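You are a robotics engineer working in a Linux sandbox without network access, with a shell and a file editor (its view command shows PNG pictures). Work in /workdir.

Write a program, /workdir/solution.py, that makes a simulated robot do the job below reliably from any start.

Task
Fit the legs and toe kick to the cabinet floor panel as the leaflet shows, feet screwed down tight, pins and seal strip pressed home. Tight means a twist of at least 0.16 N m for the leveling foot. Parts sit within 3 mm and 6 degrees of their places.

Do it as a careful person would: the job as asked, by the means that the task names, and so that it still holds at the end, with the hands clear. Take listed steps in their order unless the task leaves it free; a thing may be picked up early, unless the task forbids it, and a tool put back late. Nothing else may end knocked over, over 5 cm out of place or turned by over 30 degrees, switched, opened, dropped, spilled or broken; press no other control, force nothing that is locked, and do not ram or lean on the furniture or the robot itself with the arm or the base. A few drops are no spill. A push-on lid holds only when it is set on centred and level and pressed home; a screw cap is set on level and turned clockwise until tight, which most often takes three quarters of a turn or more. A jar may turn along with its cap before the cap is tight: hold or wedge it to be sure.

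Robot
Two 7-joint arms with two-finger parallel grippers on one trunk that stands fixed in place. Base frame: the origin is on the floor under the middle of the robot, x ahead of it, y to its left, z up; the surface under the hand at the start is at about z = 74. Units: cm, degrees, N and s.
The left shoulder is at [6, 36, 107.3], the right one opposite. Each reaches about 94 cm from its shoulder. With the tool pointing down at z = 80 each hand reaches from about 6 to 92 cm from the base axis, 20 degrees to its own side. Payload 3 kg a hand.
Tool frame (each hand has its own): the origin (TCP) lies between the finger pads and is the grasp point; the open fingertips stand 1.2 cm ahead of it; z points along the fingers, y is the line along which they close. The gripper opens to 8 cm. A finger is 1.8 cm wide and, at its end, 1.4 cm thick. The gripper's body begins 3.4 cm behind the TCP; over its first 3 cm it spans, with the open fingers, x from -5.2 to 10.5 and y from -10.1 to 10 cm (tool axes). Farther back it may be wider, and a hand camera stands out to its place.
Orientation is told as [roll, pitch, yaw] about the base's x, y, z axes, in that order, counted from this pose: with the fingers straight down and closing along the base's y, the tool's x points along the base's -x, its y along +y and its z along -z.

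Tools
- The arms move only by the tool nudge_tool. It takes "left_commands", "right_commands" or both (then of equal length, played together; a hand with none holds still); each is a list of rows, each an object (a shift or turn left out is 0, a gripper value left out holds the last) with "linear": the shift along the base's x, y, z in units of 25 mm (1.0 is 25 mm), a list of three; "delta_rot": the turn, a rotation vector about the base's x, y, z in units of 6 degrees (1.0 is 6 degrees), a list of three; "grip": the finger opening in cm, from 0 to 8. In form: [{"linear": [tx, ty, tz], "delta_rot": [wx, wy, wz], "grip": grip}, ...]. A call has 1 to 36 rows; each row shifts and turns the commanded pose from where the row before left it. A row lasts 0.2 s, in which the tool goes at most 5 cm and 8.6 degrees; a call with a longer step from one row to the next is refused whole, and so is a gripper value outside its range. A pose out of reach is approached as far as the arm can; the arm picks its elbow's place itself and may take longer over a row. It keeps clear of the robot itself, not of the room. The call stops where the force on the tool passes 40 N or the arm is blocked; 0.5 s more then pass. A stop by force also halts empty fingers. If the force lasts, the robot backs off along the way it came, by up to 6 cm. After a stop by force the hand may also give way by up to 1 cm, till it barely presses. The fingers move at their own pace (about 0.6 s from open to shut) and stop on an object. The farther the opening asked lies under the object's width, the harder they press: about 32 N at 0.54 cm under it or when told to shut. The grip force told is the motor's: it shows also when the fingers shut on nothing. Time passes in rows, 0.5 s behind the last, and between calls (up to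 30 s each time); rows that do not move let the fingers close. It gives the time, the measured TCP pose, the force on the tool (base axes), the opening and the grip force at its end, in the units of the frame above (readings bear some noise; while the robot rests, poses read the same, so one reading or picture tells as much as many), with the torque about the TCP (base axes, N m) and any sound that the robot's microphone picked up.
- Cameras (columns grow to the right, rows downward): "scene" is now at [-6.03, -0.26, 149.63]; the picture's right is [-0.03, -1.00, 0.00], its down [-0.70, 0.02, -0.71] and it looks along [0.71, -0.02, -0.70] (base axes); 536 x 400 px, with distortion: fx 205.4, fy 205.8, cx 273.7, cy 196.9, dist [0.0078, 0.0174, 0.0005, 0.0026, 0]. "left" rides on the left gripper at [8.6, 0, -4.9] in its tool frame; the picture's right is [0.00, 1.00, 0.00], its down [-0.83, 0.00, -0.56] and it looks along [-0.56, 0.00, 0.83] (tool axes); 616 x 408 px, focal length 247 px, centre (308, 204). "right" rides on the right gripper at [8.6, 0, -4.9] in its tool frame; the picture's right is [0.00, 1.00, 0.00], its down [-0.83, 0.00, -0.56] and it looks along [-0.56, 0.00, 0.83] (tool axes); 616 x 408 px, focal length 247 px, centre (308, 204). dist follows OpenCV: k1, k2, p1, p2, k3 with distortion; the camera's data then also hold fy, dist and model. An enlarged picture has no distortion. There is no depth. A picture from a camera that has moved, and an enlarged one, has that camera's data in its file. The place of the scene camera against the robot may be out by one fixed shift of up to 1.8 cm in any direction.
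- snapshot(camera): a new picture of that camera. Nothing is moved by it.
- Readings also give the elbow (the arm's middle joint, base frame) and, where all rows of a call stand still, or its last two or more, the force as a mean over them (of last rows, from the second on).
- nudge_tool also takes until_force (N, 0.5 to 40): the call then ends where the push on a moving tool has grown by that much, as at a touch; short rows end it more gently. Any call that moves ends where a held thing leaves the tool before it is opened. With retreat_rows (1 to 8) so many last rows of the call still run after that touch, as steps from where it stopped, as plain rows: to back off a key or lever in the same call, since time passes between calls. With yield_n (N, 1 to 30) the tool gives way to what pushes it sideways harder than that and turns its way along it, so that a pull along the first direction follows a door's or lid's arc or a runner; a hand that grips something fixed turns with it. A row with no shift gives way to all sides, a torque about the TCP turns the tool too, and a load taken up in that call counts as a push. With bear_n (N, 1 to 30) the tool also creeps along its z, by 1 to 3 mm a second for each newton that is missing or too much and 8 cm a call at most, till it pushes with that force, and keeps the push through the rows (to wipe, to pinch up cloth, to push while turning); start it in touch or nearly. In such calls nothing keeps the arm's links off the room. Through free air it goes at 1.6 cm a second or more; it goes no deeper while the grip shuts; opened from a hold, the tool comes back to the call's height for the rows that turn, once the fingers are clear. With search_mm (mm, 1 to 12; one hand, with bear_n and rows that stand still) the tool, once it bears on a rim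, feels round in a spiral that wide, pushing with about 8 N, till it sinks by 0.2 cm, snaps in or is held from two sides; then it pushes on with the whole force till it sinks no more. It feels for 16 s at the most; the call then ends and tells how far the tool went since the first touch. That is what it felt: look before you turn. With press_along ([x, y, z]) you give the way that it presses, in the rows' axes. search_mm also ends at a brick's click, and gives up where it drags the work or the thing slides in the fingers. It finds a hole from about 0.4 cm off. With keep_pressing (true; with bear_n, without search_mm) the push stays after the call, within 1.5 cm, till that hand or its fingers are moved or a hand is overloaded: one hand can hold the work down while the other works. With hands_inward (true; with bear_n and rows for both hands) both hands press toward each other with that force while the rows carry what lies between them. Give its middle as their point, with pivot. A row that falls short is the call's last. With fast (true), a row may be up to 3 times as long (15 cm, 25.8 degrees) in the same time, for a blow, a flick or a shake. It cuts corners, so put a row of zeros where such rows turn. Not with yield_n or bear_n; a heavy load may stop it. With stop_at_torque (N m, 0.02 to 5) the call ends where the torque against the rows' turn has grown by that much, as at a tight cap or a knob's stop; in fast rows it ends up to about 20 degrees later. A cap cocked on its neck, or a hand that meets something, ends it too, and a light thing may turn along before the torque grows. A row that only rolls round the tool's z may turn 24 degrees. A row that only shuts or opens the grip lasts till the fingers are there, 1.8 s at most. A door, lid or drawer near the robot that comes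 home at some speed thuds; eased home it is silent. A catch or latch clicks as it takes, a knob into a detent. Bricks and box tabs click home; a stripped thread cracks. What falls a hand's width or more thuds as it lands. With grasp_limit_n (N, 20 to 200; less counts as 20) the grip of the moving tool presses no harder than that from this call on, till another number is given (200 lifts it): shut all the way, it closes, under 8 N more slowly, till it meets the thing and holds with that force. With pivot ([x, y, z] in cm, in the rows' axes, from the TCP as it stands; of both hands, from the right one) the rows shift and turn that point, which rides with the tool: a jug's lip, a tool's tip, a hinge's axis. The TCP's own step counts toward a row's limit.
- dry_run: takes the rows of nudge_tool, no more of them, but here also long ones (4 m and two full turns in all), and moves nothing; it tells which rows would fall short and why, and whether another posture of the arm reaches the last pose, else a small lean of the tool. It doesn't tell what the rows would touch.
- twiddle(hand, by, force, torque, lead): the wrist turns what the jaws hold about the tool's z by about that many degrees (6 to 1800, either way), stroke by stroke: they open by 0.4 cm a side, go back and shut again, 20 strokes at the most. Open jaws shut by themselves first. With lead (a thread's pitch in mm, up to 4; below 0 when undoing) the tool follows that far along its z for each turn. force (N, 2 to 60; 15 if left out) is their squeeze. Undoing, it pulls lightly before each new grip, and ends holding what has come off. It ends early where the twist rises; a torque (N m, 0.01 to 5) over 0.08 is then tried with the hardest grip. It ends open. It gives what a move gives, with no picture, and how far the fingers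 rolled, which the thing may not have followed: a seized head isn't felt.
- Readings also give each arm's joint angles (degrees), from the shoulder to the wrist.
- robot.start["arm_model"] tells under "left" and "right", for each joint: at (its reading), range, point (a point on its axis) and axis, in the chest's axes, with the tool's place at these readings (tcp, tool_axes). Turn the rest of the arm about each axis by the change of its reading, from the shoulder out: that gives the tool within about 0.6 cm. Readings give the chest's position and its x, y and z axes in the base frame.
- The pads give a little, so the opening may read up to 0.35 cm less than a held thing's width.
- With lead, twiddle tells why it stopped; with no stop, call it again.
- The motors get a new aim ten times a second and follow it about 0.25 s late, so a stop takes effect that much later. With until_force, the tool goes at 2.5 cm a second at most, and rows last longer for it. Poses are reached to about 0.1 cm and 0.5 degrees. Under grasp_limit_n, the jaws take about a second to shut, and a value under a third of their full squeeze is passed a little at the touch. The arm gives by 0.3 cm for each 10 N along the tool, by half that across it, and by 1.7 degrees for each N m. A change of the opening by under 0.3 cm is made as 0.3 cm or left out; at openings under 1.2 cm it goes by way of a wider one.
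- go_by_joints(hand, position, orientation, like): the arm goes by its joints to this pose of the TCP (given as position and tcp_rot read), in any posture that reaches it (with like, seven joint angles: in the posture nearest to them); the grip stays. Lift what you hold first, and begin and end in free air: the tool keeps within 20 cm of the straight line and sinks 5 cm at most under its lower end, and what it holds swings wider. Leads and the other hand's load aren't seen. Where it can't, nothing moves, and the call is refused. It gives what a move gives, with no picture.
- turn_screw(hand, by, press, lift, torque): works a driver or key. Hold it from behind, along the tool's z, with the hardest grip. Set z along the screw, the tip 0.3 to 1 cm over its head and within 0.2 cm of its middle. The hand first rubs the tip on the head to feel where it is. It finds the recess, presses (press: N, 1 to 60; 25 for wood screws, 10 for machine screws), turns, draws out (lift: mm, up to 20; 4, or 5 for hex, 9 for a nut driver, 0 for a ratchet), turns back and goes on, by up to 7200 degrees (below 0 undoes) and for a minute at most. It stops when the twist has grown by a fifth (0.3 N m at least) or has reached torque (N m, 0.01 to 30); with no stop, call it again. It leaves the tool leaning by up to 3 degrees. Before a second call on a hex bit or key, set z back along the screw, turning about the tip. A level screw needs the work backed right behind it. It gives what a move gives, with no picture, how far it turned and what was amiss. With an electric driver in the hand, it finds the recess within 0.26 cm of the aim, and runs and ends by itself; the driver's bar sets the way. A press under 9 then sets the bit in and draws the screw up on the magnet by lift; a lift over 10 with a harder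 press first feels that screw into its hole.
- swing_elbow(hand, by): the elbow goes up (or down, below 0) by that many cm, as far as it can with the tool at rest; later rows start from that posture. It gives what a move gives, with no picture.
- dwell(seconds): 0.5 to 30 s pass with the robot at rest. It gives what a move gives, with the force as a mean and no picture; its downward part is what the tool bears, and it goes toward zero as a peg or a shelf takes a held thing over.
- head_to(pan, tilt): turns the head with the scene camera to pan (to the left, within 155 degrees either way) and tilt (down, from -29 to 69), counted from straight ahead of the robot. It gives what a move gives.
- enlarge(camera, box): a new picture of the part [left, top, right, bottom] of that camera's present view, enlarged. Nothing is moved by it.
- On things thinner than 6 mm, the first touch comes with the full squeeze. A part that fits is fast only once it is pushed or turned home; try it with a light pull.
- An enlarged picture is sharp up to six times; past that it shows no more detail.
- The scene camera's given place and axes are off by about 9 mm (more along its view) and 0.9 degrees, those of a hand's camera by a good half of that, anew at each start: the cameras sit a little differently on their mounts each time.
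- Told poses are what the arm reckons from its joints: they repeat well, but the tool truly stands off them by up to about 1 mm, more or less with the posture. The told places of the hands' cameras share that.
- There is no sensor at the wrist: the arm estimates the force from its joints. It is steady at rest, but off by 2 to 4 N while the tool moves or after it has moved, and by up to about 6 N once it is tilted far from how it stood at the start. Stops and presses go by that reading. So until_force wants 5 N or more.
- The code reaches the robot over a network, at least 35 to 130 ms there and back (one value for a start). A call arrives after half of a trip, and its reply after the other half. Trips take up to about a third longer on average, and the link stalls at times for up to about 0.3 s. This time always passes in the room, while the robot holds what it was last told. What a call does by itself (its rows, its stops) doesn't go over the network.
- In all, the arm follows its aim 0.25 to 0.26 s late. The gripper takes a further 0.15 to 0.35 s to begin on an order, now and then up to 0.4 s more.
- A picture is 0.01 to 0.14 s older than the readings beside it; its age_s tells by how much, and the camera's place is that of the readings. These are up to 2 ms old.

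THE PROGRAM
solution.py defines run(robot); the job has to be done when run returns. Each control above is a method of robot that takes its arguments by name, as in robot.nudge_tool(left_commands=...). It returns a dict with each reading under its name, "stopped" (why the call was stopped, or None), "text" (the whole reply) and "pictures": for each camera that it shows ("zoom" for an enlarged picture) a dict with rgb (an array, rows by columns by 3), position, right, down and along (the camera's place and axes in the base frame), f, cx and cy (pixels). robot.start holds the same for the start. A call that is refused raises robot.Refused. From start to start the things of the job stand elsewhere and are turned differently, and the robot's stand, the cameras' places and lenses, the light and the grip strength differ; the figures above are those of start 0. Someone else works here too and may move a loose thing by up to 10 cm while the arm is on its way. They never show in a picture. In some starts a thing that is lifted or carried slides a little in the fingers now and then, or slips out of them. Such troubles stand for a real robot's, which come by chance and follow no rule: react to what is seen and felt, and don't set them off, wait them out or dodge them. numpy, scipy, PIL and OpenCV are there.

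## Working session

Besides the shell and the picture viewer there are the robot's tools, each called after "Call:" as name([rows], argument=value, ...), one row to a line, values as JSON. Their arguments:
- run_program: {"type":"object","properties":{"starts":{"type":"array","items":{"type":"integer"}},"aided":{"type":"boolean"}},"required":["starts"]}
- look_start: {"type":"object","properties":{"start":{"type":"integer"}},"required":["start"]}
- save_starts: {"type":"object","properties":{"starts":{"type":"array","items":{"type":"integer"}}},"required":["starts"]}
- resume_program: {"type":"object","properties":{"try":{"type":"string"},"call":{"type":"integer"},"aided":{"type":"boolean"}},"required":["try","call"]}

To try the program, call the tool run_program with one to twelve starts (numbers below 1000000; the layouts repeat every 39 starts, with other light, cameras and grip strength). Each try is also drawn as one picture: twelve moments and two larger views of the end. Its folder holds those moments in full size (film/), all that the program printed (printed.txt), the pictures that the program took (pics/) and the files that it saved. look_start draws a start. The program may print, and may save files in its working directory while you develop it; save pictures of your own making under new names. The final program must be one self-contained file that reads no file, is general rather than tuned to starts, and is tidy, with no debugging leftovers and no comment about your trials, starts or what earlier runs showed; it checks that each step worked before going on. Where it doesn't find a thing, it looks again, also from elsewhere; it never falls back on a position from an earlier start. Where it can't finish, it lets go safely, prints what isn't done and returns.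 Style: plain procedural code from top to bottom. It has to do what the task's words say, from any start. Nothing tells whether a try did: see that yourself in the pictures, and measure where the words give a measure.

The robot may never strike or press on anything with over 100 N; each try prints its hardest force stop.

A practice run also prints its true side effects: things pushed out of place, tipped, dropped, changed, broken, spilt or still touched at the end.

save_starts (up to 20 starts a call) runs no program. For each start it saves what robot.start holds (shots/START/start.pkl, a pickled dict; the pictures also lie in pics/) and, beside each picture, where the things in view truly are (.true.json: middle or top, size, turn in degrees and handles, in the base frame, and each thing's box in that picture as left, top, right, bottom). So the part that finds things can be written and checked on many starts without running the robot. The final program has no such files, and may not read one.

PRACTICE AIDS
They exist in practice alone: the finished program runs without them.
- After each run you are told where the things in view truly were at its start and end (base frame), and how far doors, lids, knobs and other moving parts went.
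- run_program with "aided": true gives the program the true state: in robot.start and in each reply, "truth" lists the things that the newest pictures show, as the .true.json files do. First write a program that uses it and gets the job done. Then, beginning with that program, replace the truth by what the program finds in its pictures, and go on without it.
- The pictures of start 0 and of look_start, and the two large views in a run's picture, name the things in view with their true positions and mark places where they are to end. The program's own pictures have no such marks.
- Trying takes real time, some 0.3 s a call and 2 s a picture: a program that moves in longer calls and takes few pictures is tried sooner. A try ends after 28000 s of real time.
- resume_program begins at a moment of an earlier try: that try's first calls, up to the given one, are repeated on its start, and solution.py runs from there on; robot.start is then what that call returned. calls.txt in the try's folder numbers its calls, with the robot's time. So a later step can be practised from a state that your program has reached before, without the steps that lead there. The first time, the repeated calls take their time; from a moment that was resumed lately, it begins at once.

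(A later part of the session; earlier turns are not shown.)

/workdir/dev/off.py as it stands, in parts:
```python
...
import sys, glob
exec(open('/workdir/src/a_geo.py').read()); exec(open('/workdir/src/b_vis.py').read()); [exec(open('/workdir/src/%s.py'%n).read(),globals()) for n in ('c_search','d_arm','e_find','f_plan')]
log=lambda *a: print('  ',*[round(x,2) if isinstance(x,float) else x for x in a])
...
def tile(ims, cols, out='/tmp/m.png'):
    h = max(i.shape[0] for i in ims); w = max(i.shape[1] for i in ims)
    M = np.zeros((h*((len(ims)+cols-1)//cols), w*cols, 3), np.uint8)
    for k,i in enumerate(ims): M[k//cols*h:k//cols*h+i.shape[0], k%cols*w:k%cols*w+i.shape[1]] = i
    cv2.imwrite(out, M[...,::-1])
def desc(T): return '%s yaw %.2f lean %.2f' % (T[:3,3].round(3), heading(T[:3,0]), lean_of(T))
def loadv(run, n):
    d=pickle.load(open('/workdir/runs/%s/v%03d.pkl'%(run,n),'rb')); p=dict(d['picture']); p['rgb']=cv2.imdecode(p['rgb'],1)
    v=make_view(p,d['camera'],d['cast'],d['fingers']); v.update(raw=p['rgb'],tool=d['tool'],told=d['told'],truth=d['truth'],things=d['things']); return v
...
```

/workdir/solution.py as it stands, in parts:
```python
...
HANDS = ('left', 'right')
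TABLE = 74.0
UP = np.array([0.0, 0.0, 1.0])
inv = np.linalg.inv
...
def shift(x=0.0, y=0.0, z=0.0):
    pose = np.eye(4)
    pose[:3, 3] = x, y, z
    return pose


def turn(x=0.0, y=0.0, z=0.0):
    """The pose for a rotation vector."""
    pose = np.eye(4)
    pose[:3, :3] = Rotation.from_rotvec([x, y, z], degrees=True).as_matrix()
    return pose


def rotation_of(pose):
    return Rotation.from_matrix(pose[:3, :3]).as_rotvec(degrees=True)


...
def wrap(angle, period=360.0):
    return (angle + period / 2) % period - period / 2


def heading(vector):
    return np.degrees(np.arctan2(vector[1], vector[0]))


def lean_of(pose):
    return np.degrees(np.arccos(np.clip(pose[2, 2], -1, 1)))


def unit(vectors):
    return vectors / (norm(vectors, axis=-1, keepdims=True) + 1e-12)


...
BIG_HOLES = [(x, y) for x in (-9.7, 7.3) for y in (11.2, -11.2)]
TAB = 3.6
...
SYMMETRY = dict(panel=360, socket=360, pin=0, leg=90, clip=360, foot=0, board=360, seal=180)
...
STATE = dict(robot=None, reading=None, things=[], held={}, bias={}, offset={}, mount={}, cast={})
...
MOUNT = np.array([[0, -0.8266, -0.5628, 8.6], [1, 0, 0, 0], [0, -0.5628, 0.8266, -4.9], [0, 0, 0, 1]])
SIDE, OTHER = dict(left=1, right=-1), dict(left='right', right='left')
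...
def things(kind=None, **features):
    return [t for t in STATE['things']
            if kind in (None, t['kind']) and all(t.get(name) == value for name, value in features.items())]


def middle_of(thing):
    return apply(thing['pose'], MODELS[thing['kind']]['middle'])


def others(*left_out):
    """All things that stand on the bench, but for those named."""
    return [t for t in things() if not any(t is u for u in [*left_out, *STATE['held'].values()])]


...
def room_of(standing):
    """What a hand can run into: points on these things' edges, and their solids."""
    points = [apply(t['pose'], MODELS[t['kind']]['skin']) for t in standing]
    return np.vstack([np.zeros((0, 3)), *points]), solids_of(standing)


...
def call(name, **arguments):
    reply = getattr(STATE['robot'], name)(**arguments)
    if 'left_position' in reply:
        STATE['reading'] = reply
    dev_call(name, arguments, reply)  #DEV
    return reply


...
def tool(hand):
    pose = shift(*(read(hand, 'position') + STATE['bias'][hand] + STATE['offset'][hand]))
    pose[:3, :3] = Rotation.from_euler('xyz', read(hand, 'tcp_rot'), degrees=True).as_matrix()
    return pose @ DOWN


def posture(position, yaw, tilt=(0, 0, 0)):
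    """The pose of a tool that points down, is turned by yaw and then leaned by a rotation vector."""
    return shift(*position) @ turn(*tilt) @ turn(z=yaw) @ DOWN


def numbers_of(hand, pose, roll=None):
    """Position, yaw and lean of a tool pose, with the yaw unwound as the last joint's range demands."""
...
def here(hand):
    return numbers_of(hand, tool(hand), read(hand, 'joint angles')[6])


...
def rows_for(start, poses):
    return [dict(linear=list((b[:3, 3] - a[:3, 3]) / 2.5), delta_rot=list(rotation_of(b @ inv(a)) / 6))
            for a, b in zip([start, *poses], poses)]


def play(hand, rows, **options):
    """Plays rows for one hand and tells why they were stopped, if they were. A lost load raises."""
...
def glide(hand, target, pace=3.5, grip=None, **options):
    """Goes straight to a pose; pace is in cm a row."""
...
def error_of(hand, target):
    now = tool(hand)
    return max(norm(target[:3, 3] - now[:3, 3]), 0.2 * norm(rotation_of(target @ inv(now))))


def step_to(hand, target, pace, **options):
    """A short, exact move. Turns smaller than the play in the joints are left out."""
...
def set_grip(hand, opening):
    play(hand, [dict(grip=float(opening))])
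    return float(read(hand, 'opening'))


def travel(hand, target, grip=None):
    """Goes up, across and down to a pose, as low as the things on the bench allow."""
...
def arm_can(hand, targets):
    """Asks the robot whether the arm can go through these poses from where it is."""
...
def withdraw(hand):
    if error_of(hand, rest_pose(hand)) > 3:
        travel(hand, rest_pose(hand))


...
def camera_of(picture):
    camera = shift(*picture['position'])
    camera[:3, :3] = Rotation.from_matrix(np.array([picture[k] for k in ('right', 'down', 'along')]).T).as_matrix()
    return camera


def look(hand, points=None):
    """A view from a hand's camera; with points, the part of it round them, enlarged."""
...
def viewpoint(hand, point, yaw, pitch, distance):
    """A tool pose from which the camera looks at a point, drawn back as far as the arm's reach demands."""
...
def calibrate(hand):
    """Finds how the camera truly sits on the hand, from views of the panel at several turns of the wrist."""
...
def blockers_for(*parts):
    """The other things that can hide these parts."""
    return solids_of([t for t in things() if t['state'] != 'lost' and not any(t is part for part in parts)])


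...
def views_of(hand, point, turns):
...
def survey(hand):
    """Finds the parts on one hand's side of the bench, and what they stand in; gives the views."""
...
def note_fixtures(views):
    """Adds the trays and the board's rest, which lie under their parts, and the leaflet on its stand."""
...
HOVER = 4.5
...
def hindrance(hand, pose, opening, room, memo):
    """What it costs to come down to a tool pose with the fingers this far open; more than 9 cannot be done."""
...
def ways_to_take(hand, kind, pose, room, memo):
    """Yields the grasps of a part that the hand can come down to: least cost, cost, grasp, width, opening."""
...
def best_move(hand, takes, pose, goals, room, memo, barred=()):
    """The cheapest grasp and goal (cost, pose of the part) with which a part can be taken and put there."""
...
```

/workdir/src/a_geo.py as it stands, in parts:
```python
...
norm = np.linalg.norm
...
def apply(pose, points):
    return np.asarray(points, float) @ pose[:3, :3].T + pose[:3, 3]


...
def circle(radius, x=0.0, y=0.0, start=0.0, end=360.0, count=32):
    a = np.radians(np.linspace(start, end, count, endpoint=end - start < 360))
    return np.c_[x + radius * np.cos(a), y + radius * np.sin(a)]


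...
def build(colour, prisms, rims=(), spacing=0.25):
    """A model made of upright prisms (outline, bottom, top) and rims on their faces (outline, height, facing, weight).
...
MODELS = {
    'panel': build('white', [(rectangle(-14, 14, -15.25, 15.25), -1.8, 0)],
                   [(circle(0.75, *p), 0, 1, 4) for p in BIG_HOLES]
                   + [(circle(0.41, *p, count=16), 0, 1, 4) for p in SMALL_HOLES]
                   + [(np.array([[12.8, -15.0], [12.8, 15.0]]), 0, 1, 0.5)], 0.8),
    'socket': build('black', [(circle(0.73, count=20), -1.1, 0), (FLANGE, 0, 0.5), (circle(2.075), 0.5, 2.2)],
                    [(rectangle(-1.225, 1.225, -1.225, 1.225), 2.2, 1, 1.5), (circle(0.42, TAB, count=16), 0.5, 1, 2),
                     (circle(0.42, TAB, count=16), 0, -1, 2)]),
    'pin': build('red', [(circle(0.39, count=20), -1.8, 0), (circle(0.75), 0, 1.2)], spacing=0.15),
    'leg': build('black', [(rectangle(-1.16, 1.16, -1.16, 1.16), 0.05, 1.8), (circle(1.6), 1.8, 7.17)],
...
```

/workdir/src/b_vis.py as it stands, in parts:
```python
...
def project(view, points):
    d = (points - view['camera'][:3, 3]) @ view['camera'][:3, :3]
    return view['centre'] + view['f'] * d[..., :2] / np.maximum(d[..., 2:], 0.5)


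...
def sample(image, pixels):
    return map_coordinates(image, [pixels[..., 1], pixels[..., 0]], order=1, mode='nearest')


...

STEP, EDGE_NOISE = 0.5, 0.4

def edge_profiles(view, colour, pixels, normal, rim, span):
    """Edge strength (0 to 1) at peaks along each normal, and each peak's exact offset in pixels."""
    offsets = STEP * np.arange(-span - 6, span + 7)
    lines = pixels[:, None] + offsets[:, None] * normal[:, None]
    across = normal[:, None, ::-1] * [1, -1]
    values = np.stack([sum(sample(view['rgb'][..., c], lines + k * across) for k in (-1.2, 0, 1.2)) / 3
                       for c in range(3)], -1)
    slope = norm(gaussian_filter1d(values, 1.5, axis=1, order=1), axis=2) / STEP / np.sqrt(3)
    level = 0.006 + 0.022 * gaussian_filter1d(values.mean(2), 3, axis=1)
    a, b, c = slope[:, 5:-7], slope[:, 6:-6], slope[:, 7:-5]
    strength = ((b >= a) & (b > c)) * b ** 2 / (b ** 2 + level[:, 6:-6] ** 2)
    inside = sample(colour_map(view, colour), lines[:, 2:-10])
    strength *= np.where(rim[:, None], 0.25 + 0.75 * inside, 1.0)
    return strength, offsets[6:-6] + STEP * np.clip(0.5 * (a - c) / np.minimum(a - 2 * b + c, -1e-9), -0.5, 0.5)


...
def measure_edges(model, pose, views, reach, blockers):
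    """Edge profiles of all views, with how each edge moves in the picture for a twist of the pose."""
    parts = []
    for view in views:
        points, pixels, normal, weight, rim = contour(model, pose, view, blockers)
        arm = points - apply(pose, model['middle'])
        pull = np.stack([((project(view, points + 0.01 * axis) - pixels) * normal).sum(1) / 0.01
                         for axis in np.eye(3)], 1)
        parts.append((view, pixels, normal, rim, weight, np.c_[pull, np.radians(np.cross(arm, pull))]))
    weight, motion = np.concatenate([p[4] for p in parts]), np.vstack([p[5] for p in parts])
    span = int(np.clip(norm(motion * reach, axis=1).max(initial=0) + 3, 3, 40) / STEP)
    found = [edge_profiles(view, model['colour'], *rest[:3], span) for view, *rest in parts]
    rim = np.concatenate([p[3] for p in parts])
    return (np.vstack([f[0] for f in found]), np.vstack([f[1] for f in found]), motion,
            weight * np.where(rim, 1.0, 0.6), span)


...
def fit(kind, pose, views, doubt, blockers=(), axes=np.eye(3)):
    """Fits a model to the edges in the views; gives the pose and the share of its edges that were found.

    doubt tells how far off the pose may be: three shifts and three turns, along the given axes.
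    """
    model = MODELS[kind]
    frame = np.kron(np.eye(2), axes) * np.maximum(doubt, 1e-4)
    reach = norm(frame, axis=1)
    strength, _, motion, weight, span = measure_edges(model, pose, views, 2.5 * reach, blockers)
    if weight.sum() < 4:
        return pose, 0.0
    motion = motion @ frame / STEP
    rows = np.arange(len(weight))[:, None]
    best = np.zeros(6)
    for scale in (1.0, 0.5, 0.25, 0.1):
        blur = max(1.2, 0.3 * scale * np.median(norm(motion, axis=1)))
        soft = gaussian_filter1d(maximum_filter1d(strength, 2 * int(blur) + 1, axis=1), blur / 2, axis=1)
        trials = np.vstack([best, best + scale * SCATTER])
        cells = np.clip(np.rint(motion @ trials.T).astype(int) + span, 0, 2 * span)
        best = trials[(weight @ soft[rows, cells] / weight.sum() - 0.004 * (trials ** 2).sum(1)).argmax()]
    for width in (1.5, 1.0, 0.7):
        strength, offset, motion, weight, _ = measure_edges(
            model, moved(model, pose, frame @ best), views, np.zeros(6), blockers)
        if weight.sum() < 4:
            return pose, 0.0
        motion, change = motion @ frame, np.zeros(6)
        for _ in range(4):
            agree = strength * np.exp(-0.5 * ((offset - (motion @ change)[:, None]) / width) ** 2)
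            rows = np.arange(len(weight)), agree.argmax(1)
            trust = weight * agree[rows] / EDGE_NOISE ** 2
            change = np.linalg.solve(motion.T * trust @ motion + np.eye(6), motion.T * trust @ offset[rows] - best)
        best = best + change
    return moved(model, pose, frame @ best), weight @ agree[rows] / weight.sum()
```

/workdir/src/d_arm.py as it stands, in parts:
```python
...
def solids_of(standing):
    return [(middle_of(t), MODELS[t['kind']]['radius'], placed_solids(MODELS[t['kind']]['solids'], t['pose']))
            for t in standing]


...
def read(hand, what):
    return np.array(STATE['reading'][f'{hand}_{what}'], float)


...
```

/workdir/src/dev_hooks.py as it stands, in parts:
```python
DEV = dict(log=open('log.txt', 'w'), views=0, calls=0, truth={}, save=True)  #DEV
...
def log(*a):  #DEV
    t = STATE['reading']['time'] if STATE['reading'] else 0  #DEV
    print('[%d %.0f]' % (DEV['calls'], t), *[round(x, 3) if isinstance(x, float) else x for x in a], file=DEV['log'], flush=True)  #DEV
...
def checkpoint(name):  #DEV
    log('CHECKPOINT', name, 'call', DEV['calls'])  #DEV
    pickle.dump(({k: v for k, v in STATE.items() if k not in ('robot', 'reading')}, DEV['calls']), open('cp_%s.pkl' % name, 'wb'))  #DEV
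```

```bash
cd /workdir && python3 - <<'E'
s=open('src/b_vis.py').read()
old=s[s.index("    slope = norm(gaussian_filter1d(values, 1.5"):s.index("    inside = sample(colour_map")]
new='''    slope = norm(gaussian_filter1d(values ** GAMMA, 1.5, axis=1, order=1), axis=2) / STEP / np.sqrt(3)
    shade = gaussian_filter1d((values ** GAMMA).mean(2), 1.5, axis=1) ** (1 / GAMMA) + 0.01
    level = (0.006 + 0.022 * shade) * GAMMA * shade ** (GAMMA - 1)
    a, b, c = slope[:, 5:-7], slope[:, 6:-6], slope[:, 7:-5]
    strength = ((b >= a) & (b > c)) * b ** 2 / (b ** 2 + level[:, 6:-6] ** 2)
'''
s=s.replace(old,new).replace("STEP, EDGE_NOISE = 0.5, 0.4","STEP, EDGE_NOISE, GAMMA = 0.5, 0.4, 2.2")
open('src/b_vis.py','w').write(s)
E
cat > /tmp/t.py <<'E'
exec(open('/workdir/dev/off.py').read())
tests=[('011_start4',38,'pin',76.6),('011_start4',42,'pin',76.6),('011_start2',38,'pin',76.6),('011_start2',42,'pin',76.6),('011_start2',45,'pin',76.3),('011_start4',41,'pin',76.3),
 ('011_start2',23,'socket',76.6),('011_start2',26,'socket',76.6),('011_start4',23,'socket',76.6),('011_start4',26,'socket',76.6),('011_start2',25,'socket',75.8),('011_start2',28,'socket',75.8),('011_start4',25,'socket',75.8),('011_start4',28,'socket',75.8)]
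for run,n,kind,z in tests:
    out=[]
    for g,r,h in ((1,.75,1.2),(2.2,.75,1.2),(2.2,.72,1.2),(2.2,.7,1.2),(2.2,.72,1.15),(2.2,.7,1.25)):
        GAMMA=g
        MODELS['pin']=build('red', [(circle(0.39, count=20), -1.8, 0), (circle(r), 0, h)], spacing=0.15)
        v=loadv(run,n)
        ts=[t for t in v['things'] if t['kind']==kind]
        t=min(ts,key=lambda t:norm(t['pose'][:3,3]-v['tool'][:3,3]))
        bl=solids_of([u for u in v['things'] if u is not t])
        P=t['pose'].copy(); P[2,3]=z
        for i in range(2): P,s=fit(kind,P,[v],[0.3,0.3,0.3,0.01,0.01,1],bl)
        out.append('%.3f (%.2f)'%(P[2,3]-z,s))
    print(run,n,kind,out[:6 if kind=='pin' else 2])
E
python3 /tmp/t.py
```

```text
011_start4 38 pin ['-0.369 (0.88)', '-0.299 (0.84)', '0.059 (0.84)', '0.089 (0.78)', '0.059 (0.87)', '0.010 (0.69)']
011_start4 42 pin ['-0.403 (0.91)', '-0.312 (0.89)', '-0.066 (0.86)', '0.129 (0.82)', '0.072 (0.90)', '0.005 (0.74)']
011_start2 38 pin ['-0.517 (0.89)', '-0.402 (0.84)', '0.048 (0.84)', '0.172 (0.83)', '0.083 (0.87)', '0.035 (0.78)']
011_start2 42 pin ['-0.543 (0.90)', '-0.412 (0.86)', '0.017 (0.86)', '0.128 (0.83)', '0.047 (0.88)', '0.001 (0.76)']
011_start2 45 pin ['0.007 (0.87)', '-0.338 (0.89)', '0.065 (0.89)', '0.099 (0.80)', '0.029 (0.90)', '-0.034 (0.73)']
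011_start4 41 pin ['-0.445 (0.88)', '-0.465 (0.79)', '-0.061 (0.76)', '0.172 (0.74)', '0.007 (0.75)', '0.140 (0.73)']
011_start2 23 socket ['0.061 (0.60)', '0.105 (0.60)']
011_start2 26 socket ['-0.004 (0.61)', '0.048 (0.56)']
011_start4 23 socket ['0.084 (0.68)', '0.117 (0.68)']
011_start4 26 socket ['0.005 (0.65)', '0.042 (0.62)']
011_start2 25 socket ['-0.012 (0.63)', '0.074 (0.64)']
011_start2 28 socket ['-0.052 (0.57)', '-0.006 (0.59)']
011_start4 25 socket ['0.021 (0.68)', '0.068 (0.69)']
011_start4 28 socket ['0.024 (0.63)', '0.062 (0.62)']
```

```bash
cd /workdir && python3 - <<'E'
s=open('src/a_geo.py').read()
s=s.replace("[(circle(0.39, count=20), -1.8, 0), (circle(0.75), 0, 1.2)]","[(circle(0.375, count=20), -1.78, 0), (circle(0.725), 0, 1.17)]")
s=s.replace("(circle(2.075), 0.5, 2.2)","(circle(2.095), 0.5, 2.2)")
open('src/a_geo.py','w').write(s)
s=open('src/b_vis.py').read()
s=s.replace("""            weight * np.where(rim, 1.0, 0.6), span)""","""            weight * np.where(rim, 1.0, 0.6), rim, span)""")
s=s.replace("strength, _, motion, weight, span = measure_edges","strength, _, motion, weight, _, span = measure_edges")
s=s.replace("strength, offset, motion, weight, _ = measure_edges(","strength, offset, motion, weight, rim, _ = measure_edges(")
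s=s.replace("        motion, change = motion @ frame, np.zeros(6)\n","        motion, change = np.c_[motion @ frame, SWELL * rim], np.zeros(7)\n")
s=s.replace("""            change = np.linalg.solve(motion.T * trust @ motion + np.eye(6), motion.T * trust @ offset[rows] - best)
        best = best + change
""","""            change = np.linalg.solve(motion.T * trust @ motion + np.eye(7),
                                     motion.T * trust @ offset[rows] - np.r_[best, 0])
        best = best + change[:6]
""")
s=s.replace("STEP, EDGE_NOISE, GAMMA = 0.5, 0.4, 2.2","""# In pixels: the spacing of samples across an edge, an edge's scatter, and how far a whole outline may be swollen.
STEP, EDGE_NOISE, SWELL = 0.5, 0.4, 0.3
GAMMA = 2.2""")
open('src/b_vis.py','w').write(s)
E
head -20 runs/011_start2/calls.txt | cut -c1-200; tail -2 runs/011_start2/calls.txt | cut -c1-200; grep -h 'search_mm' runs/011_start*/log.txt | cut -c150-600; cat runs/011_start2/printed.txt | head
```

```text
1 1.8 s nudge_tool
2 4.1 s nudge_tool
3 4.1 s snapshot
4 8.3 s nudge_tool
5 8.3 s snapshot
6 11.2 s nudge_tool
7 11.2 s snapshot
8 14.9 s nudge_tool
9 14.9 s snapshot
10 17.8 s nudge_tool
11 18.0 s snapshot
12 21.7 s nudge_tool
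13 21.7 s snapshot
14 23.8 s nudge_tool
15 23.9 s snapshot
16 29.7 s nudge_tool
17 29.8 s snapshot
18 32.8 s nudge_tool
19 32.8 s snapshot
20 35.0 s nudge_tool
162 307.8 s snapshot
163 308.9 s dwell
topped': 'stopped in row 5 (left hand): it sank and bears again, or is held from two sides', 'the left tool went since the first touch': '[-0.36, -0.26, -1.23]'}
'stopped': 'stopped in row 5 (left hand): it sank and bears again, or is held from two sides', 'the left tool went since the first touch': '[0.12, 0.03, -1.11]'}
'stopped': 'stopped in row 5 (left hand): it sank and bears again, or is held from two sides', 'the left tool went since the first touch': '[-0.05, -0.05, -1.0]'}
{'stopped': 'stopped in row 5 (left hand): it sank and bears again, or is held from two sides', 'the left tool went since the first touch': '[-0.12, -0.38, -1.21]'}
```

```bash
cd /workdir && cat > /tmp/t.py <<'E'
exec(open('/workdir/dev/off.py').read())
ims=[]
for run in ('011_start2','011_start4'):
  for n in (10,11):
    v=loadv(run,n); T=loadv(run,23)['things']
    t=[t for t in T if t['kind']=='seal'][0]
    for y in (-14.5,14.5):
        p=project(v,apply(t['pose'],[[0,y,0.6]]))[0]
        A=np.array([[7,0,160-7*p[0]],[0,7,160-7*p[1]]],float)
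        im=cv2.warpAffine(v['raw'],A,(320,320),flags=cv2.INTER_CUBIC); ims.append((255*(im/255.)**0.55).astype(np.uint8))
    print(desc(t['pose']),[x for x in v['truth'] if 'seal' in x['name']])
tile(ims,4)
E
python3 /tmp/t.py
```

```text
[ 72.503 -27.203  74.131] yaw 93.40 lean 1.32 []
[ 72.503 -27.203  74.131] yaw 93.40 lean 1.32 []
[ 72.849 -27.829  74.111] yaw 89.81 lean 0.57 []
[ 72.849 -27.829  74.111] yaw 89.81 lean 0.57 []
```

View /tmp/m.png

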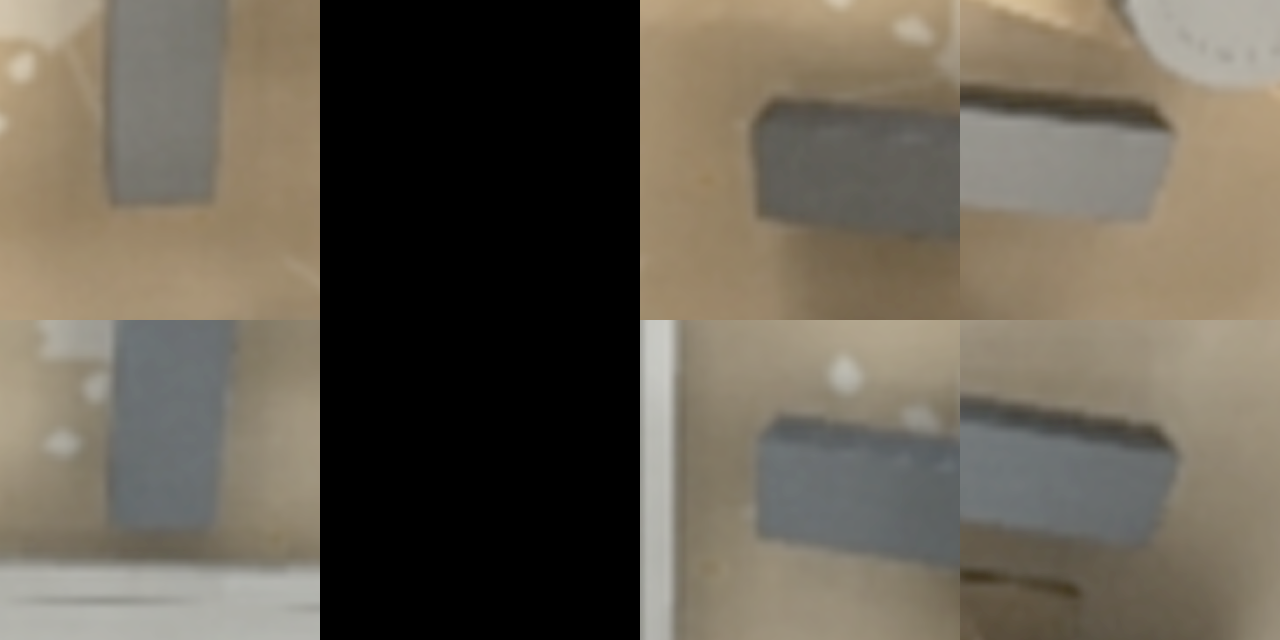

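```bash
cd /workdir && cat > src/g_steps.py <<'E'


# ---------------------------------------------------------------- where the parts belong

# For each kind: the hand that fits it, how far above its place it first meets its mate, and the heights above
# its place at which the fingers may let it go.
FITTING = dict(socket=('left', 1.1, [0]), pin=('left', 1.8, [0.45, 0.95]), leg=('left', 1.7, [0]),
               clip=('right', 5.5, [0.8, 1.3, 2.0]), foot=('right', 2.0, [0]), board=('right', 2.05, [0]),
               seal=('right', 0.9, [0]))


def panel():
    return things('panel')[0]


def move_panel(pose):
    """Takes note that the panel, with all that is on it, now lies at this pose."""
    change = pose @ inv(panel()['pose'])
    for thing in [panel(), *things(state='fitted')]:
        thing['pose'] = change @ thing['pose']


def on_panel(kind, corner):
    return next(iter(things(kind, state='fitted', corner=corner)), None)


def mates_of(kind, corner):
    """The fitted parts that receive a part."""
    names = dict(pin=[('socket', corner)], leg=[('socket', corner)], clip=[('leg', corner)], foot=[('leg', corner)],
                 board=[('clip', 2), ('clip', 3)], seal=[('board', None)])
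    return [on_panel(*name) for name in names.get(kind, [])]


def level_pose(pose):
    return shift(*pose[:3, 3]) @ turn(z=heading(pose[:3, 0]))


def place_of(kind, corner):
    """Where a part belongs, reckoned from the parts that receive it."""
    base, mates = panel()['pose'], [level_pose(mate['pose']) for mate in mates_of(kind, corner)]
    if kind == 'socket':
        x, y = BIG_HOLES[corner]
        return base @ shift(x, y) @ turn(z=-90 * np.sign(y))
    if kind == 'board':
        left, right = [apply(clip, [3.15, 0, 0]) for clip in mates]
        return shift(*(left + right)[:2] / 2, base[2, 3]) @ turn(z=heading(left - right) - 90) @ shift(1.08)
    if kind == 'clip':
        return shift(*mates[0][:3, 3]) @ turn(z=heading(base[:3, 0])) @ shift(z=1.7)
    return mates[0] @ dict(pin=shift(TAB, 0, 0.5), leg=shift(z=0.5), foot=shift(z=7.2), seal=shift(z=7.4))[kind]


def misplacement(part):
    """How far a fitted part is from its place: sideways, in height, its lean, and its turn."""
    error = inv(place_of(part['kind'], part['corner'])) @ part['pose']
    period = SYMMETRY[part['kind']]
    return norm(error[:2, 3]), error[2, 3], lean_of(error), abs(wrap(heading(error[:3, 0]), period)) if period else 0


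def refit(thing, views, doubt, least=0.3):
    """Fits a known thing to views anew; tells whether it was seen there."""
    pose, score = fit(thing['kind'], thing['pose'], views, doubt, blockers_for(thing))
    log('refit', thing['kind'], 'by', (pose[:3, 3] - thing['pose'][:3, 3]), rotation_of(pose @ inv(thing['pose'])).round(1), 'score', score)  #DEV
    if score < least:
        return False
    if thing['kind'] == 'panel':
        move_panel(level_pose(pose))
    else:
        thing['pose'] = pose
    return True


def refit_panel(views):
    return refit(panel(), views, [0.15, 0.15, 0.06, 0.01, 0.01, 0.5], 0.4)


def refit_turned(part, views):
    """Fits a part that may have spun on the spot."""
    doubt, blockers = [0.06, 0.06, 0.04, 0.1, 0.1, 2.5], blockers_for(part)
    fits = [fit(part['kind'], part['pose'] @ turn(z=yaw), views, doubt, blockers) for yaw in (0, -7, 7)]
    if max(score for _, score in fits) < 0.48:
        fits += [fit(part['kind'], part['pose'] @ turn(z=yaw), views, doubt, blockers) for yaw in range(15, 350, 10)]
    pose, score = max(fits, key=lambda f: f[1])
    log('refit turned', part['kind'], 'by', (pose[:3, 3] - part['pose'][:3, 3]), rotation_of(pose @ inv(part['pose'])).round(1), 'score', score, len(fits))  #DEV
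    if score > 0.3:
        part['pose'] = pose
    return score > 0.3


def refit_held(hand, views):
    """Measures how the held part sits in the fingers. It slides most readily downward, and turns between the pads."""
    part, pose = STATE['held'][hand], tool(hand)
    sideways = unit(np.cross(pose[:3, 1], UP))
    axes = np.c_[sideways, pose[:3, 1], np.cross(sideways, pose[:3, 1])]
    doubt = [0.04, 0.03, 0.15, 0.3, 0.6, 1.5]
    found, score = fit(part['kind'], pose @ part['grip'], views, doubt, blockers_for(part), axes)
    log('held', part['kind'], 'by', (inv(pose) @ found)[:3, 3] - part['grip'][:3, 3], rotation_of(inv(pose) @ found @ inv(part['grip'])).round(1), 'score', score)  #DEV
    if score > 0.25:
        part.update(grip=inv(pose) @ found, pose=found)
    return score > 0.25


# ---------------------------------------------------------------- taking a part and letting it go

def choose(part, goals, hands):
    """How to take a part to one of its goals, with the first of the hands that can; None if there is no way."""
    memo, room = {}, room_of(others(part))
    barred = part.setdefault('barred', [])
    for hand in hands:
        for _ in range(6):
            takes = ways_to_take(hand, part['kind'], part['pose'], room, memo)
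            move = best_move(hand, takes, part['pose'], goals, room, memo, barred)
            if move is None:
                break
            poses = [shift(z=lift) @ pose @ move['grasp'] for pose in (part['pose'], move['goal']) for lift in (HOVER, 0)]
            log('choose', part['kind'], hand, 'cost', move['cost'], numbers_of(hand, poses[1]).round(1), numbers_of(hand, poses[3]).round(1), 'open', move['opening'])  #DEV
            if max(pose[2, 2] for pose in poses) < -0.98 or arm_can(hand, poses):
                return move
            barred.append((poses[1], 9.0))
    return None


def take(part, move):
    """Looks at a part from just above and, if it lies where it was, takes it and lifts it."""
    hand, kind = move['hand'], part['kind']
    withdraw(OTHER[hand])
    travel(hand, shift(z=HOVER) @ part['pose'] @ move['grasp'], move['opening'])
    if not refit(part, [look(hand)], [0.2, 0.2, 0.04, 0.3, 0.3, min(12 / MODELS[kind]['radius'], 3)]):
        part['state'] = 'lost'
        raise RuntimeError(f'the {kind} is not where it was')
    target = part['pose'] @ move['grasp']
    if not step_to(hand, shift(z=1.6) @ target, 1.0, until_force=12):
        step_to(hand, target, 0.5, until_force=10)
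    width = set_grip(hand, 0) if error_of(hand, target) < 0.3 else 0
    if not -0.45 < width - move['width'] < 0.25:
        set_grip(hand, move['opening'])
        glide(hand, shift(z=HOVER) @ tool(hand))
        part['barred'].append((target, 1.0))
        raise RuntimeError(f'the {kind} did not come to lie between the fingers')
    grip = inv(tool(hand)) @ part['pose']
    grip[1, 3] -= (grip @ move['grasp'])[1, 3]
    part.update(grip=grip, width=width, state='held')
    STATE['held'][hand] = part
    glide(hand, shift(z=2.5) @ tool(hand), 0.8)


def let_go(hand, state):
    part = STATE['held'].pop(hand)
    part.update(pose=tool(hand) @ part['grip'], state=state)
    set_grip(hand, part['width'] + 0.9)
    glide(hand, shift(z=HOVER) @ tool(hand), 1.5)


# ---------------------------------------------------------------- setting a part in its place

def holding_at(hand, pose, height=0.0):
    """The tool's pose with the held part so far above a pose."""
    return shift(z=height) @ pose @ inv(STATE['held'][hand]['grip'])


def height_over(hand, pose):
    return tool(hand)[2, 3] - holding_at(hand, pose)[2, 3]


def views_along(hand, kind):
    """Views of a long part and what receives it, from the free hand at one end of them."""
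    if kind == 'board':
        point = apply(place_of('board', None), [-0.8, 5 * SIDE[hand], 5])
    else:
        point = apply(place_of('seal', None), [0, 5 * SIDE[hand], 0])
    travel(hand, viewpoint(hand, point, -90 * SIDE[hand], -22, 27), 8)
    return [look(hand)]


def line_up(hand, corner, yaw):
    """Holds the part just over its place, measures both, and gives the pose that it is to go to."""
    part = STATE['held'][hand]
    kind, entry = part['kind'], FITTING[part['kind']][1]
    long = kind in ('board', 'seal')
    travel(hand, holding_at(hand, place_of(kind, corner) @ turn(z=yaw), entry + (0.9 if long else 1.8)))
    views = [look(hand)] + (views_along(OTHER[hand], kind) if long else [])
    part['pose'] = tool(hand) @ part['grip']
    refit_held(hand, views)
    refit_panel(views)
    for mate in mates_of(kind, corner):
        if kind in ('pin', 'board'):
            refit_turned(mate, views)
        else:
            refit(mate, views, [0.06, 0.06, 0.04, 0.1, 0.1, 0.7])
    return place_of(kind, corner) @ turn(z=yaw)


def lower(hand, goal, entry, stop):
    """Lowers the held part into its mate until it is stop above its goal, feeling for the way in if it catches."""
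    step_to(hand, holding_at(hand, goal, entry + 0.7), 1.0, until_force=12)
    step_to(hand, holding_at(hand, goal, entry + 0.25), 0.4, until_force=10)
    log('at entry', tool(hand)[:3, 3] - holding_at(hand, goal, entry + 0.25)[:3, 3], rotation_of(tool(hand) @ inv(holding_at(hand, goal))).round(1))  #DEV
    step_to(hand, holding_at(hand, goal, stop - 0.15), 0.25, until_force=9)
    log('lowered', tool(hand)[:3, 3] - holding_at(hand, goal)[:3, 3])  #DEV
    if height_over(hand, goal) > max(stop + 0.2, entry - 0.7):
        play(hand, [{}] * 5, bear_n=10, search_mm=4, press_along=[0, 0, -1])
        log('searched', tool(hand)[:3, 3] - holding_at(hand, goal)[:3, 3])  #DEV
    return height_over(hand, goal) < stop + 0.35


def lower_pin(hand, goal, corner, stop):
    """Sets the pin's tip in the socket's tab, swings the tab over the panel's hole with it, and lowers it."""
    socket = on_panel('socket', corner)
    axis = shift(*socket['pose'][:3, 3])
    spin = wrap(heading(place_of('socket', corner)[:3, 0]) - heading(socket['pose'][:3, 0]))
    log('spin', spin)  #DEV
    if abs(spin) > 1.2:
        if not lower(hand, goal, 1.8, 1.55):
            return False
        swings = [axis @ turn(z=angle) @ inv(axis) for angle in np.linspace(0, spin, int(abs(spin) / 4) + 2)[1:]]
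        play(hand, rows_for(tool(hand), [swing @ tool(hand) for swing in swings]), until_force=12)
        socket['pose'], goal = swings[-1] @ socket['pose'], swings[-1] @ goal
        return lower(hand, goal, 1.3, stop)
    return lower(hand, goal, 1.8, stop)


def press(hand, point, yaws, force):
    """Presses down on a point with the shut fingers; tells how far above it they come to rest."""
    memo, room = {}, room_of(others())
    poses = [posture(point + [0, 0, 1.2], yaw) for yaw in yaws]
    pose = min(poses, key=lambda p: hindrance(hand, shift(z=0.4) @ p, 0, room, memo)
               + abs(numbers_of(hand, p)[3] - here(hand)[3]) / 300)
    set_grip(hand, 0)
    travel(hand, shift(z=2.5) @ pose)
    step_to(hand, shift(z=1.0) @ pose, 0.5, until_force=10)
    step_to(hand, shift(z=-0.3 - 0.03 * force) @ pose, 0.15, until_force=force)
    height = tool(hand)[2, 3] - pose[2, 3]
    log('pressed', force, height)  #DEV
    glide(hand, shift(z=2.5) @ pose)
    return height


def press_pin(hand, corner):
    place = place_of('pin', corner)
    yaws = [heading(place[:3, 0]) + yaw for yaw in (0, 180, 20, -20, 160, 200)]
    return any(abs(press(hand, apply(place, [0, 0, 1.2]), yaws, force)) < 0.25 for force in (24, 38))


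def press_seal(hand):
    place = place_of('seal', None)
    yaws = [heading(place[:3, 0]) + yaw for yaw in (0, 90, -90, 180)]
    for y in (0, 11, -11):
        press(hand, apply(place, [0, y, 1.2]), yaws, 30)


def screw_down(hand, goal):
    for _ in range(4):
        reply = call('twiddle', hand=hand, by=1800, force=20, torque=0.25, lead=4)
        log(reply['text'])  #DEV
        log('screwed', tool(hand)[:3, 3] - holding_at(hand, goal)[:3, 3])  #DEV
        if reply['stopped']:
            break


def set_in(part, corner):
    """Takes a part to its place and fits it there."""
    kind = part['kind']
    first, entry, stops = FITTING[kind]
    ways = [(0.6 * k, stop, yaw) for k, stop in enumerate(stops) for yaw in range(0, 360, SYMMETRY[kind] or 15)]
    goals = [(cost, place_of(kind, corner) @ shift(z=stop) @ turn(z=yaw)) for cost, stop, yaw in ways]
    move = choose(part, goals, [first, OTHER[first]])
    if move is None:
        raise RuntimeError('no way')
    take(part, move)
    hand, (_, stop, yaw) = move['hand'], ways[move['index']]
    for _ in range(3):
        goal = line_up(hand, corner, yaw)
        if kind == 'pin':
            done = lower_pin(hand, goal, corner, stop)
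        elif kind == 'foot':
            done = lower(hand, goal, entry, entry - 0.1)
            screw_down(hand, goal)
        else:
            done = lower(hand, goal, entry, stop)
        if done or kind in ('foot', 'seal'):
            break
    part['corner'] = corner
    let_go(hand, 'fitted')
    if kind == 'pin':
        press_pin(hand, corner)
    if kind == 'seal':
        press_seal(hand)
    part['pose'] = goal
    set_grip(hand, 6)
    views = [look(hand)]
    refit_panel(views)
    refit(part, views, [0.1, 0.1, 0.2, 0.5, 0.5, 2])
    log('RESULT', kind, corner, np.array(misplacement(part)), truth_of(part))  #DEV


def pull_panel():
    """Draws the panel near by its two near sockets, so that either hand reaches all of its holes."""
    for hand, corner, yaw in (('left', 0, -90), ('right', 1, -75)):
        travel(hand, posture(apply(place_of('socket', corner), [0, 0, 2 + HOVER]), yaw), 5.8)
        refit_panel([look(hand)])
        step_to(hand, posture(apply(place_of('socket', corner), [0, 0, 2]), yaw), 1.0, until_force=12)
    call('nudge_tool', left_commands=[dict(grip=0)], right_commands=[dict(grip=0)])
    start = panel()['pose']
    goal, yaw = shift(62.6, 0, start[2, 3]), heading(start[:3, 0])
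    poses = [shift(*(start + s * (goal - start))[:3, 3]) @ turn(z=yaw * (1 - s)) @ inv(start)
             for s in np.linspace(0, 1, 21)[1:]]
    call('nudge_tool', **{f'{hand}_commands': rows_for(tool(hand), [p @ tool(hand) for p in poses]) for hand in HANDS})
    move_panel(goal)
    call('nudge_tool', left_commands=[dict(grip=5.6)], right_commands=[dict(grip=5.6)])
    call('nudge_tool', **{f'{hand}_commands': [dict(linear=[0, 0, 0.7])] * 4 for hand in HANDS})
    withdraw('right')
    refit(panel(), [look('left')], [0.3, 0.3, 0.06, 0.01, 0.01, 1])
E
cat >> src/dev_hooks.py <<'E'
def truth_of(part):  #DEV
    c = middle_of(part); T = DEV['truth']  #DEV
    t = min(T, key=lambda t: norm(np.array(t['centre']) - c)) if T else None  #DEV
    return t and (t['name'], t['centre'], t['yaw'], t['tilt'], t['foot_top_z'])  #DEV
def resume(robot):  #DEV
    if 'RESUME' not in globals(): return False  #DEV
    import base64  #DEV
    state, DEV['calls'] = pickle.loads(base64.b64decode(RESUME)); DEV['views'] = 200  #DEV
    STATE.update(state); STATE.update(robot=robot, reading=robot.start)  #DEV
    if 'left_position' not in robot.start: call('dwell', seconds=0.5)  #DEV
    return True  #DEV
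E
cat > src/x_test3.py <<'E'


def begin(robot):
    STATE.update(robot=robot, reading=robot.start)
    for hand in HANDS:
        STATE['bias'][hand] = (camera_of(robot.start['pictures'][hand]) @ inv(MOUNT))[:3, 3] - read(hand, 'position')
        STATE['offset'][hand], STATE['mount'][hand] = np.zeros(3), np.eye(4)
    views = []
    for hand in HANDS[::-1]:
        withdraw(OTHER[hand])
        calibrate(hand)
        views += views_of(hand, np.array([88, 8 * SIDE[hand], TABLE + 6]), [(0, 0, -15)]) + survey(hand)[2:3]
    note_fixtures(views)


def nearest(kind):
    return min(things(kind, state='loose'), key=lambda t: t['pose'][0, 3] + 0.3 * abs(t['pose'][1, 3]))


STEPS = ([('socket', c) for c in (0, 1, 2, 3)] + [('pin', c) for c in (0, 1, 2, 3)] + [('leg', c) for c in (3, 2, 1, 0)]
         + [('clip', 2), ('clip', 3)] + [('foot', c) for c in (2, 3, 0, 1)] + [('board', None), ('seal', None)])


def run(robot):
    t0 = time.time()
    if not resume(robot):
        begin(robot)
    try:
        for kind, corner in STEPS:
            if on_panel(kind, corner):
                continue
            checkpoint('%s%s' % (kind, corner))
            if (kind, corner) == ('socket', 2):
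                pull_panel()
            set_in(nearest(kind), corner)
    except RuntimeError as e:
        log('TROUBLE', e); print(e)
    for hand in HANDS:
        if hand not in STATE['held']: withdraw(hand)
    log('real', time.time() - t0)
E
cat > dev/build.py <<'E'
import sys, re, os, base64
# usage: build.py main_file [final] [resume=runs/xxx/cp_name.pkl]
order = ['a_geo', 'b_vis', 'c_search', 'd_arm', 'e_find', 'f_plan', 'g_steps']
text = ''.join(open('/workdir/src/%s.py' % n).read() for n in order)
final = 'final' in sys.argv
if not final: text += open('/workdir/src/dev_hooks.py').read()
for n in sys.argv[1:]:
    if n.startswith('resume='):
        import pickle
        data = open('/workdir/' + n[7:], 'rb').read(); print('resume at call', pickle.loads(data)[1])
        text += '\nRESUME = %r\n' % base64.b64encode(data).decode()
    elif n != 'final': text += open('/workdir/src/%s.py' % n).read()
if final: text = ''.join(l for l in text.splitlines(True) if not l.rstrip().endswith('#DEV'))
open('/workdir/solution.py', 'w').write(text)
compile(text, 'solution.py', 'exec'); print(len(text.splitlines()), 'lines')
E
python3 dev/build.py x_test3
```

```text
1305 lines
```

Call:
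run_program(starts=[2,4,5], aided=true)

```text
start 2: the program ran to its end; ended at 429 s after 242 calls; force stops 0; side effects: none; picture: runs/012_start2/film.png
truly, at the start (base frame, cm): cabinet floor panel middle [70.1, 1.2, 74.9], turned -85.0 degrees; leg socket middle [61.2, 38.0, 77.1], turned -93.0 degrees; cabinet leg middle [88.1, 43.0, 77.6], turned -91.0 degrees; leg socket middle [60.6, 26.5, 77.1], turned -93.0 degrees; cabinet leg middle [91.1, 34.2, 77.6], turned -69.0 degrees; leg socket middle [69.2, 37.6, 77.1], turned -93.0 degrees; cabinet leg middle [93.8, 25.0, 77.6], turned -90.0 degrees; leg socket middle [68.6, 26.1, 77.1], turned -93.0 degrees; cabinet leg middle [84.4, 21.6, 77.6], turned -69.0 degrees; toe kick clip middle [76.8, -34.3, 75.7], turned -58.0 degrees; toe kick clip middle [86.3, -37.3, 75.7], turned -118.0 degrees; toe kick board middle [71.9, -20.7, 78.7], turned -4.0 degrees; locking pin middle [76.3, 39.4, 76.3], turned -93.0 degrees; leveling foot middle [59.1, -33.7, 76.3], turned -99.0 degrees; locking pin middle [76.0, 33.9, 76.3], turned -93.0 degrees; leveling foot middle [57.7, -41.8, 76.3], turned -99.0 degrees
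truly, at the end (base frame, cm): cabinet floor panel middle [62.7, -0.1, 74.9], turned -90.0 degrees; leg socket middle [53.1, -10.1, 76.3], turned 90.0 degrees; cabinet leg middle [70.2, 11.0, 79.9], turned -90.0 degrees; leg socket middle [53.2, 10.0, 76.3], turned -90.0 degrees; cabinet leg middle [91.1, 34.2, 77.6], turned -69.0 degrees; leg socket middle [70.1, -10.2, 76.3], turned 88.0 degrees; cabinet leg middle [93.7, 24.5, 77.6], turned -106.0 degrees; leg socket middle [70.2, 9.9, 76.3], turned -90.0 degrees; cabinet leg middle [70.0, -11.3, 79.9], turned -93.0 degrees; toe kick clip middle [76.8, -34.3, 75.7], turned -58.0 degrees; toe kick clip middle [86.3, -37.3, 75.7], turned -118.0 degrees; toe kick board middle [71.9, -20.7, 78.7], turned -4.0 degrees; locking pin middle [70.1, -7.8, 76.0], turned -139.0 degrees; leveling foot middle [59.1, -33.7, 76.3], turned -99.0 degrees; locking pin middle [70.2, 7.4, 76.0], turned -123.0 degrees; leveling foot middle [57.7, -41.8, 76.3], turned -99.0 degrees
the leg slipped out of the fingers

start 4: the program ran to its end; ended at 1136 s after 388 calls; force stops 1, the hardest at 43 N; side effects: none; picture: runs/012_start4/film.png
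truly, at the start (base frame, cm): cabinet floor panel middle [72.8, 0.5, 74.9], turned -89.0 degrees; leg socket middle [59.7, 37.5, 77.1], turned -96.0 degrees; cabinet leg middle [89.2, 29.4, 77.6], turned -98.0 degrees; leg socket middle [58.5, 26.0, 77.1], turned -96.0 degrees; cabinet leg middle [82.1, 33.1, 77.6], turned -65.0 degrees; leg socket middle [67.7, 36.6, 77.1], turned -96.0 degrees; cabinet leg middle [93.5, 23.4, 77.6], turned -50.0 degrees; leg socket middle [66.4, 25.1, 77.1], turned -96.0 degrees; cabinet leg middle [82.7, 26.1, 77.6], turned -88.0 degrees; toe kick clip middle [79.5, -34.3, 75.7], turned -115.0 degrees; toe kick clip middle [77.7, -43.2, 75.7], turned -87.0 degrees; toe kick board middle [68.8, -22.7, 78.7], turned 1.0 degrees; locking pin middle [74.9, 37.9, 76.3], turned -96.0 degrees; leveling foot middle [58.5, -35.7, 76.3], turned -85.0 degrees; locking pin middle [74.3, 32.5, 76.3], turned -96.0 degrees; leveling foot middle [59.2, -43.9, 76.3], turned -85.0 degrees
truly, at the end (base frame, cm): cabinet floor panel middle [62.4, 0.2, 74.9], turned -89.0 degrees; leg socket middle [53.0, -10.0, 76.3], turned 89.0 degrees; cabinet leg middle [53.0, -11.2, 79.9], turned 179.0 degrees; leg socket middle [52.8, 10.1, 76.3], turned -91.0 degrees; cabinet leg middle [69.7, 11.4, 79.9], turned -89.0 degrees; leg socket middle [70.0, -9.8, 76.3], turned 92.0 degrees; cabinet leg middle [52.8, 11.2, 79.9], turned -92.0 degrees; leg socket middle [69.8, 10.3, 76.3], turned -89.0 degrees; cabinet leg middle [70.1, -11.0, 79.9], turned -88.0 degrees; toe kick clip middle [70.4, 11.4, 79.7], turned -88.0 degrees; toe kick clip middle [70.8, -11.0, 79.7], turned -88.0 degrees; toe kick board middle [73.8, 0.5, 79.9], turned -89.0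 degrees; locking pin middle [70.0, -7.4, 76.0], turned -129.0 degrees; leveling foot middle [69.7, 11.4, 83.2], turned 90.0 degrees; locking pin middle [69.8, 7.8, 76.0], turned -141.0 degrees; leveling foot middle [70.1, -11.0, 83.2], turned 130.0 degrees
no way

start 5: the program ran to its end; ended at 1112 s after 390 calls; force stops 2, the hardest at 51 N; side effects: leg kick is still touched; picture: runs/012_start5/film.png
truly, at the start (base frame, cm): cabinet floor panel middle [71.5, -0.8, 74.9], turned -91.0 degrees; leg socket middle [58.5, 39.8, 77.1], turned -89.0 degrees; cabinet leg middle [92.2, 40.9, 77.6], turned -85.0 degrees; leg socket middle [58.7, 28.3, 77.1], turned -89.0 degrees; cabinet leg middle [88.3, 34.7, 77.6], turned -56.0 degrees; leg socket middle [66.5, 39.9, 77.1], turned -89.0 degrees; cabinet leg middle [93.5, 24.3, 77.6], turned -54.0 degrees; leg socket middle [66.7, 28.4, 77.1], turned -89.0 degrees; cabinet leg middle [82.9, 25.0, 77.6], turned -85.0 degrees; toe kick clip middle [77.2, -35.5, 75.7], turned -70.0 degrees; toe kick clip middle [85.9, -44.6, 75.7], turned -91.0 degrees; toe kick board middle [73.9, -22.0, 78.7], turned -5.0 degrees; locking pin middle [73.4, 42.2, 76.3], turned -89.0 degrees; leveling foot middle [59.0, -35.1, 76.3], turned -85.0 degrees; locking pin middle [73.5, 36.7, 76.3], turned -89.0 degrees; leveling foot middle [59.8, -43.2, 76.3], turned -85.0 degrees
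truly, at the end (base frame, cm): cabinet floor panel middle [62.3, -0.2, 74.9], turned -89.0 degrees; leg socket middle [52.9, -10.4, 76.3], turned 89.0 degrees; cabinet leg middle [52.7, 10.9, 79.9], turned -92.0 degrees; leg socket middle [52.7, 9.7, 76.3], turned -91.0 degrees; cabinet leg middle [69.6, 11.2, 79.9], turned -89.0 degrees; leg socket middle [69.9, -10.1, 76.4], turned 89.0 degrees; cabinet leg middle [52.9, -11.5, 79.9], turned -91.0 degrees; leg socket middle [69.6, 10.0, 76.3], turned -89.0 degrees; cabinet leg middle [69.6, -11.3, 79.9], turned -91.0 degrees; toe kick clip middle [70.2, 11.2, 79.7], turned -89.0 degrees; toe kick clip middle [70.4, -11.6, 79.7], turned -118.0 degrees; toe kick board middle [72.7, -2.3, 84.1], turned -94.0 degrees; locking pin middle [69.9, -7.7, 76.1], turned -134.0 degrees; leveling foot middle [69.6, 11.2, 83.2], turned -112.0 degrees; leveling foot middle [69.4, -11.3, 83.3], turned 121.0 degrees; locking pin middle [52.9, -7.9, 76.0], turned -134.0 degrees
the right hand did not get where it was sent (stopped in row 11 (right hand): the force on the tool passed its limit at 51 N (the readings are from after the stop); the commanded pose is now the measured one)
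```

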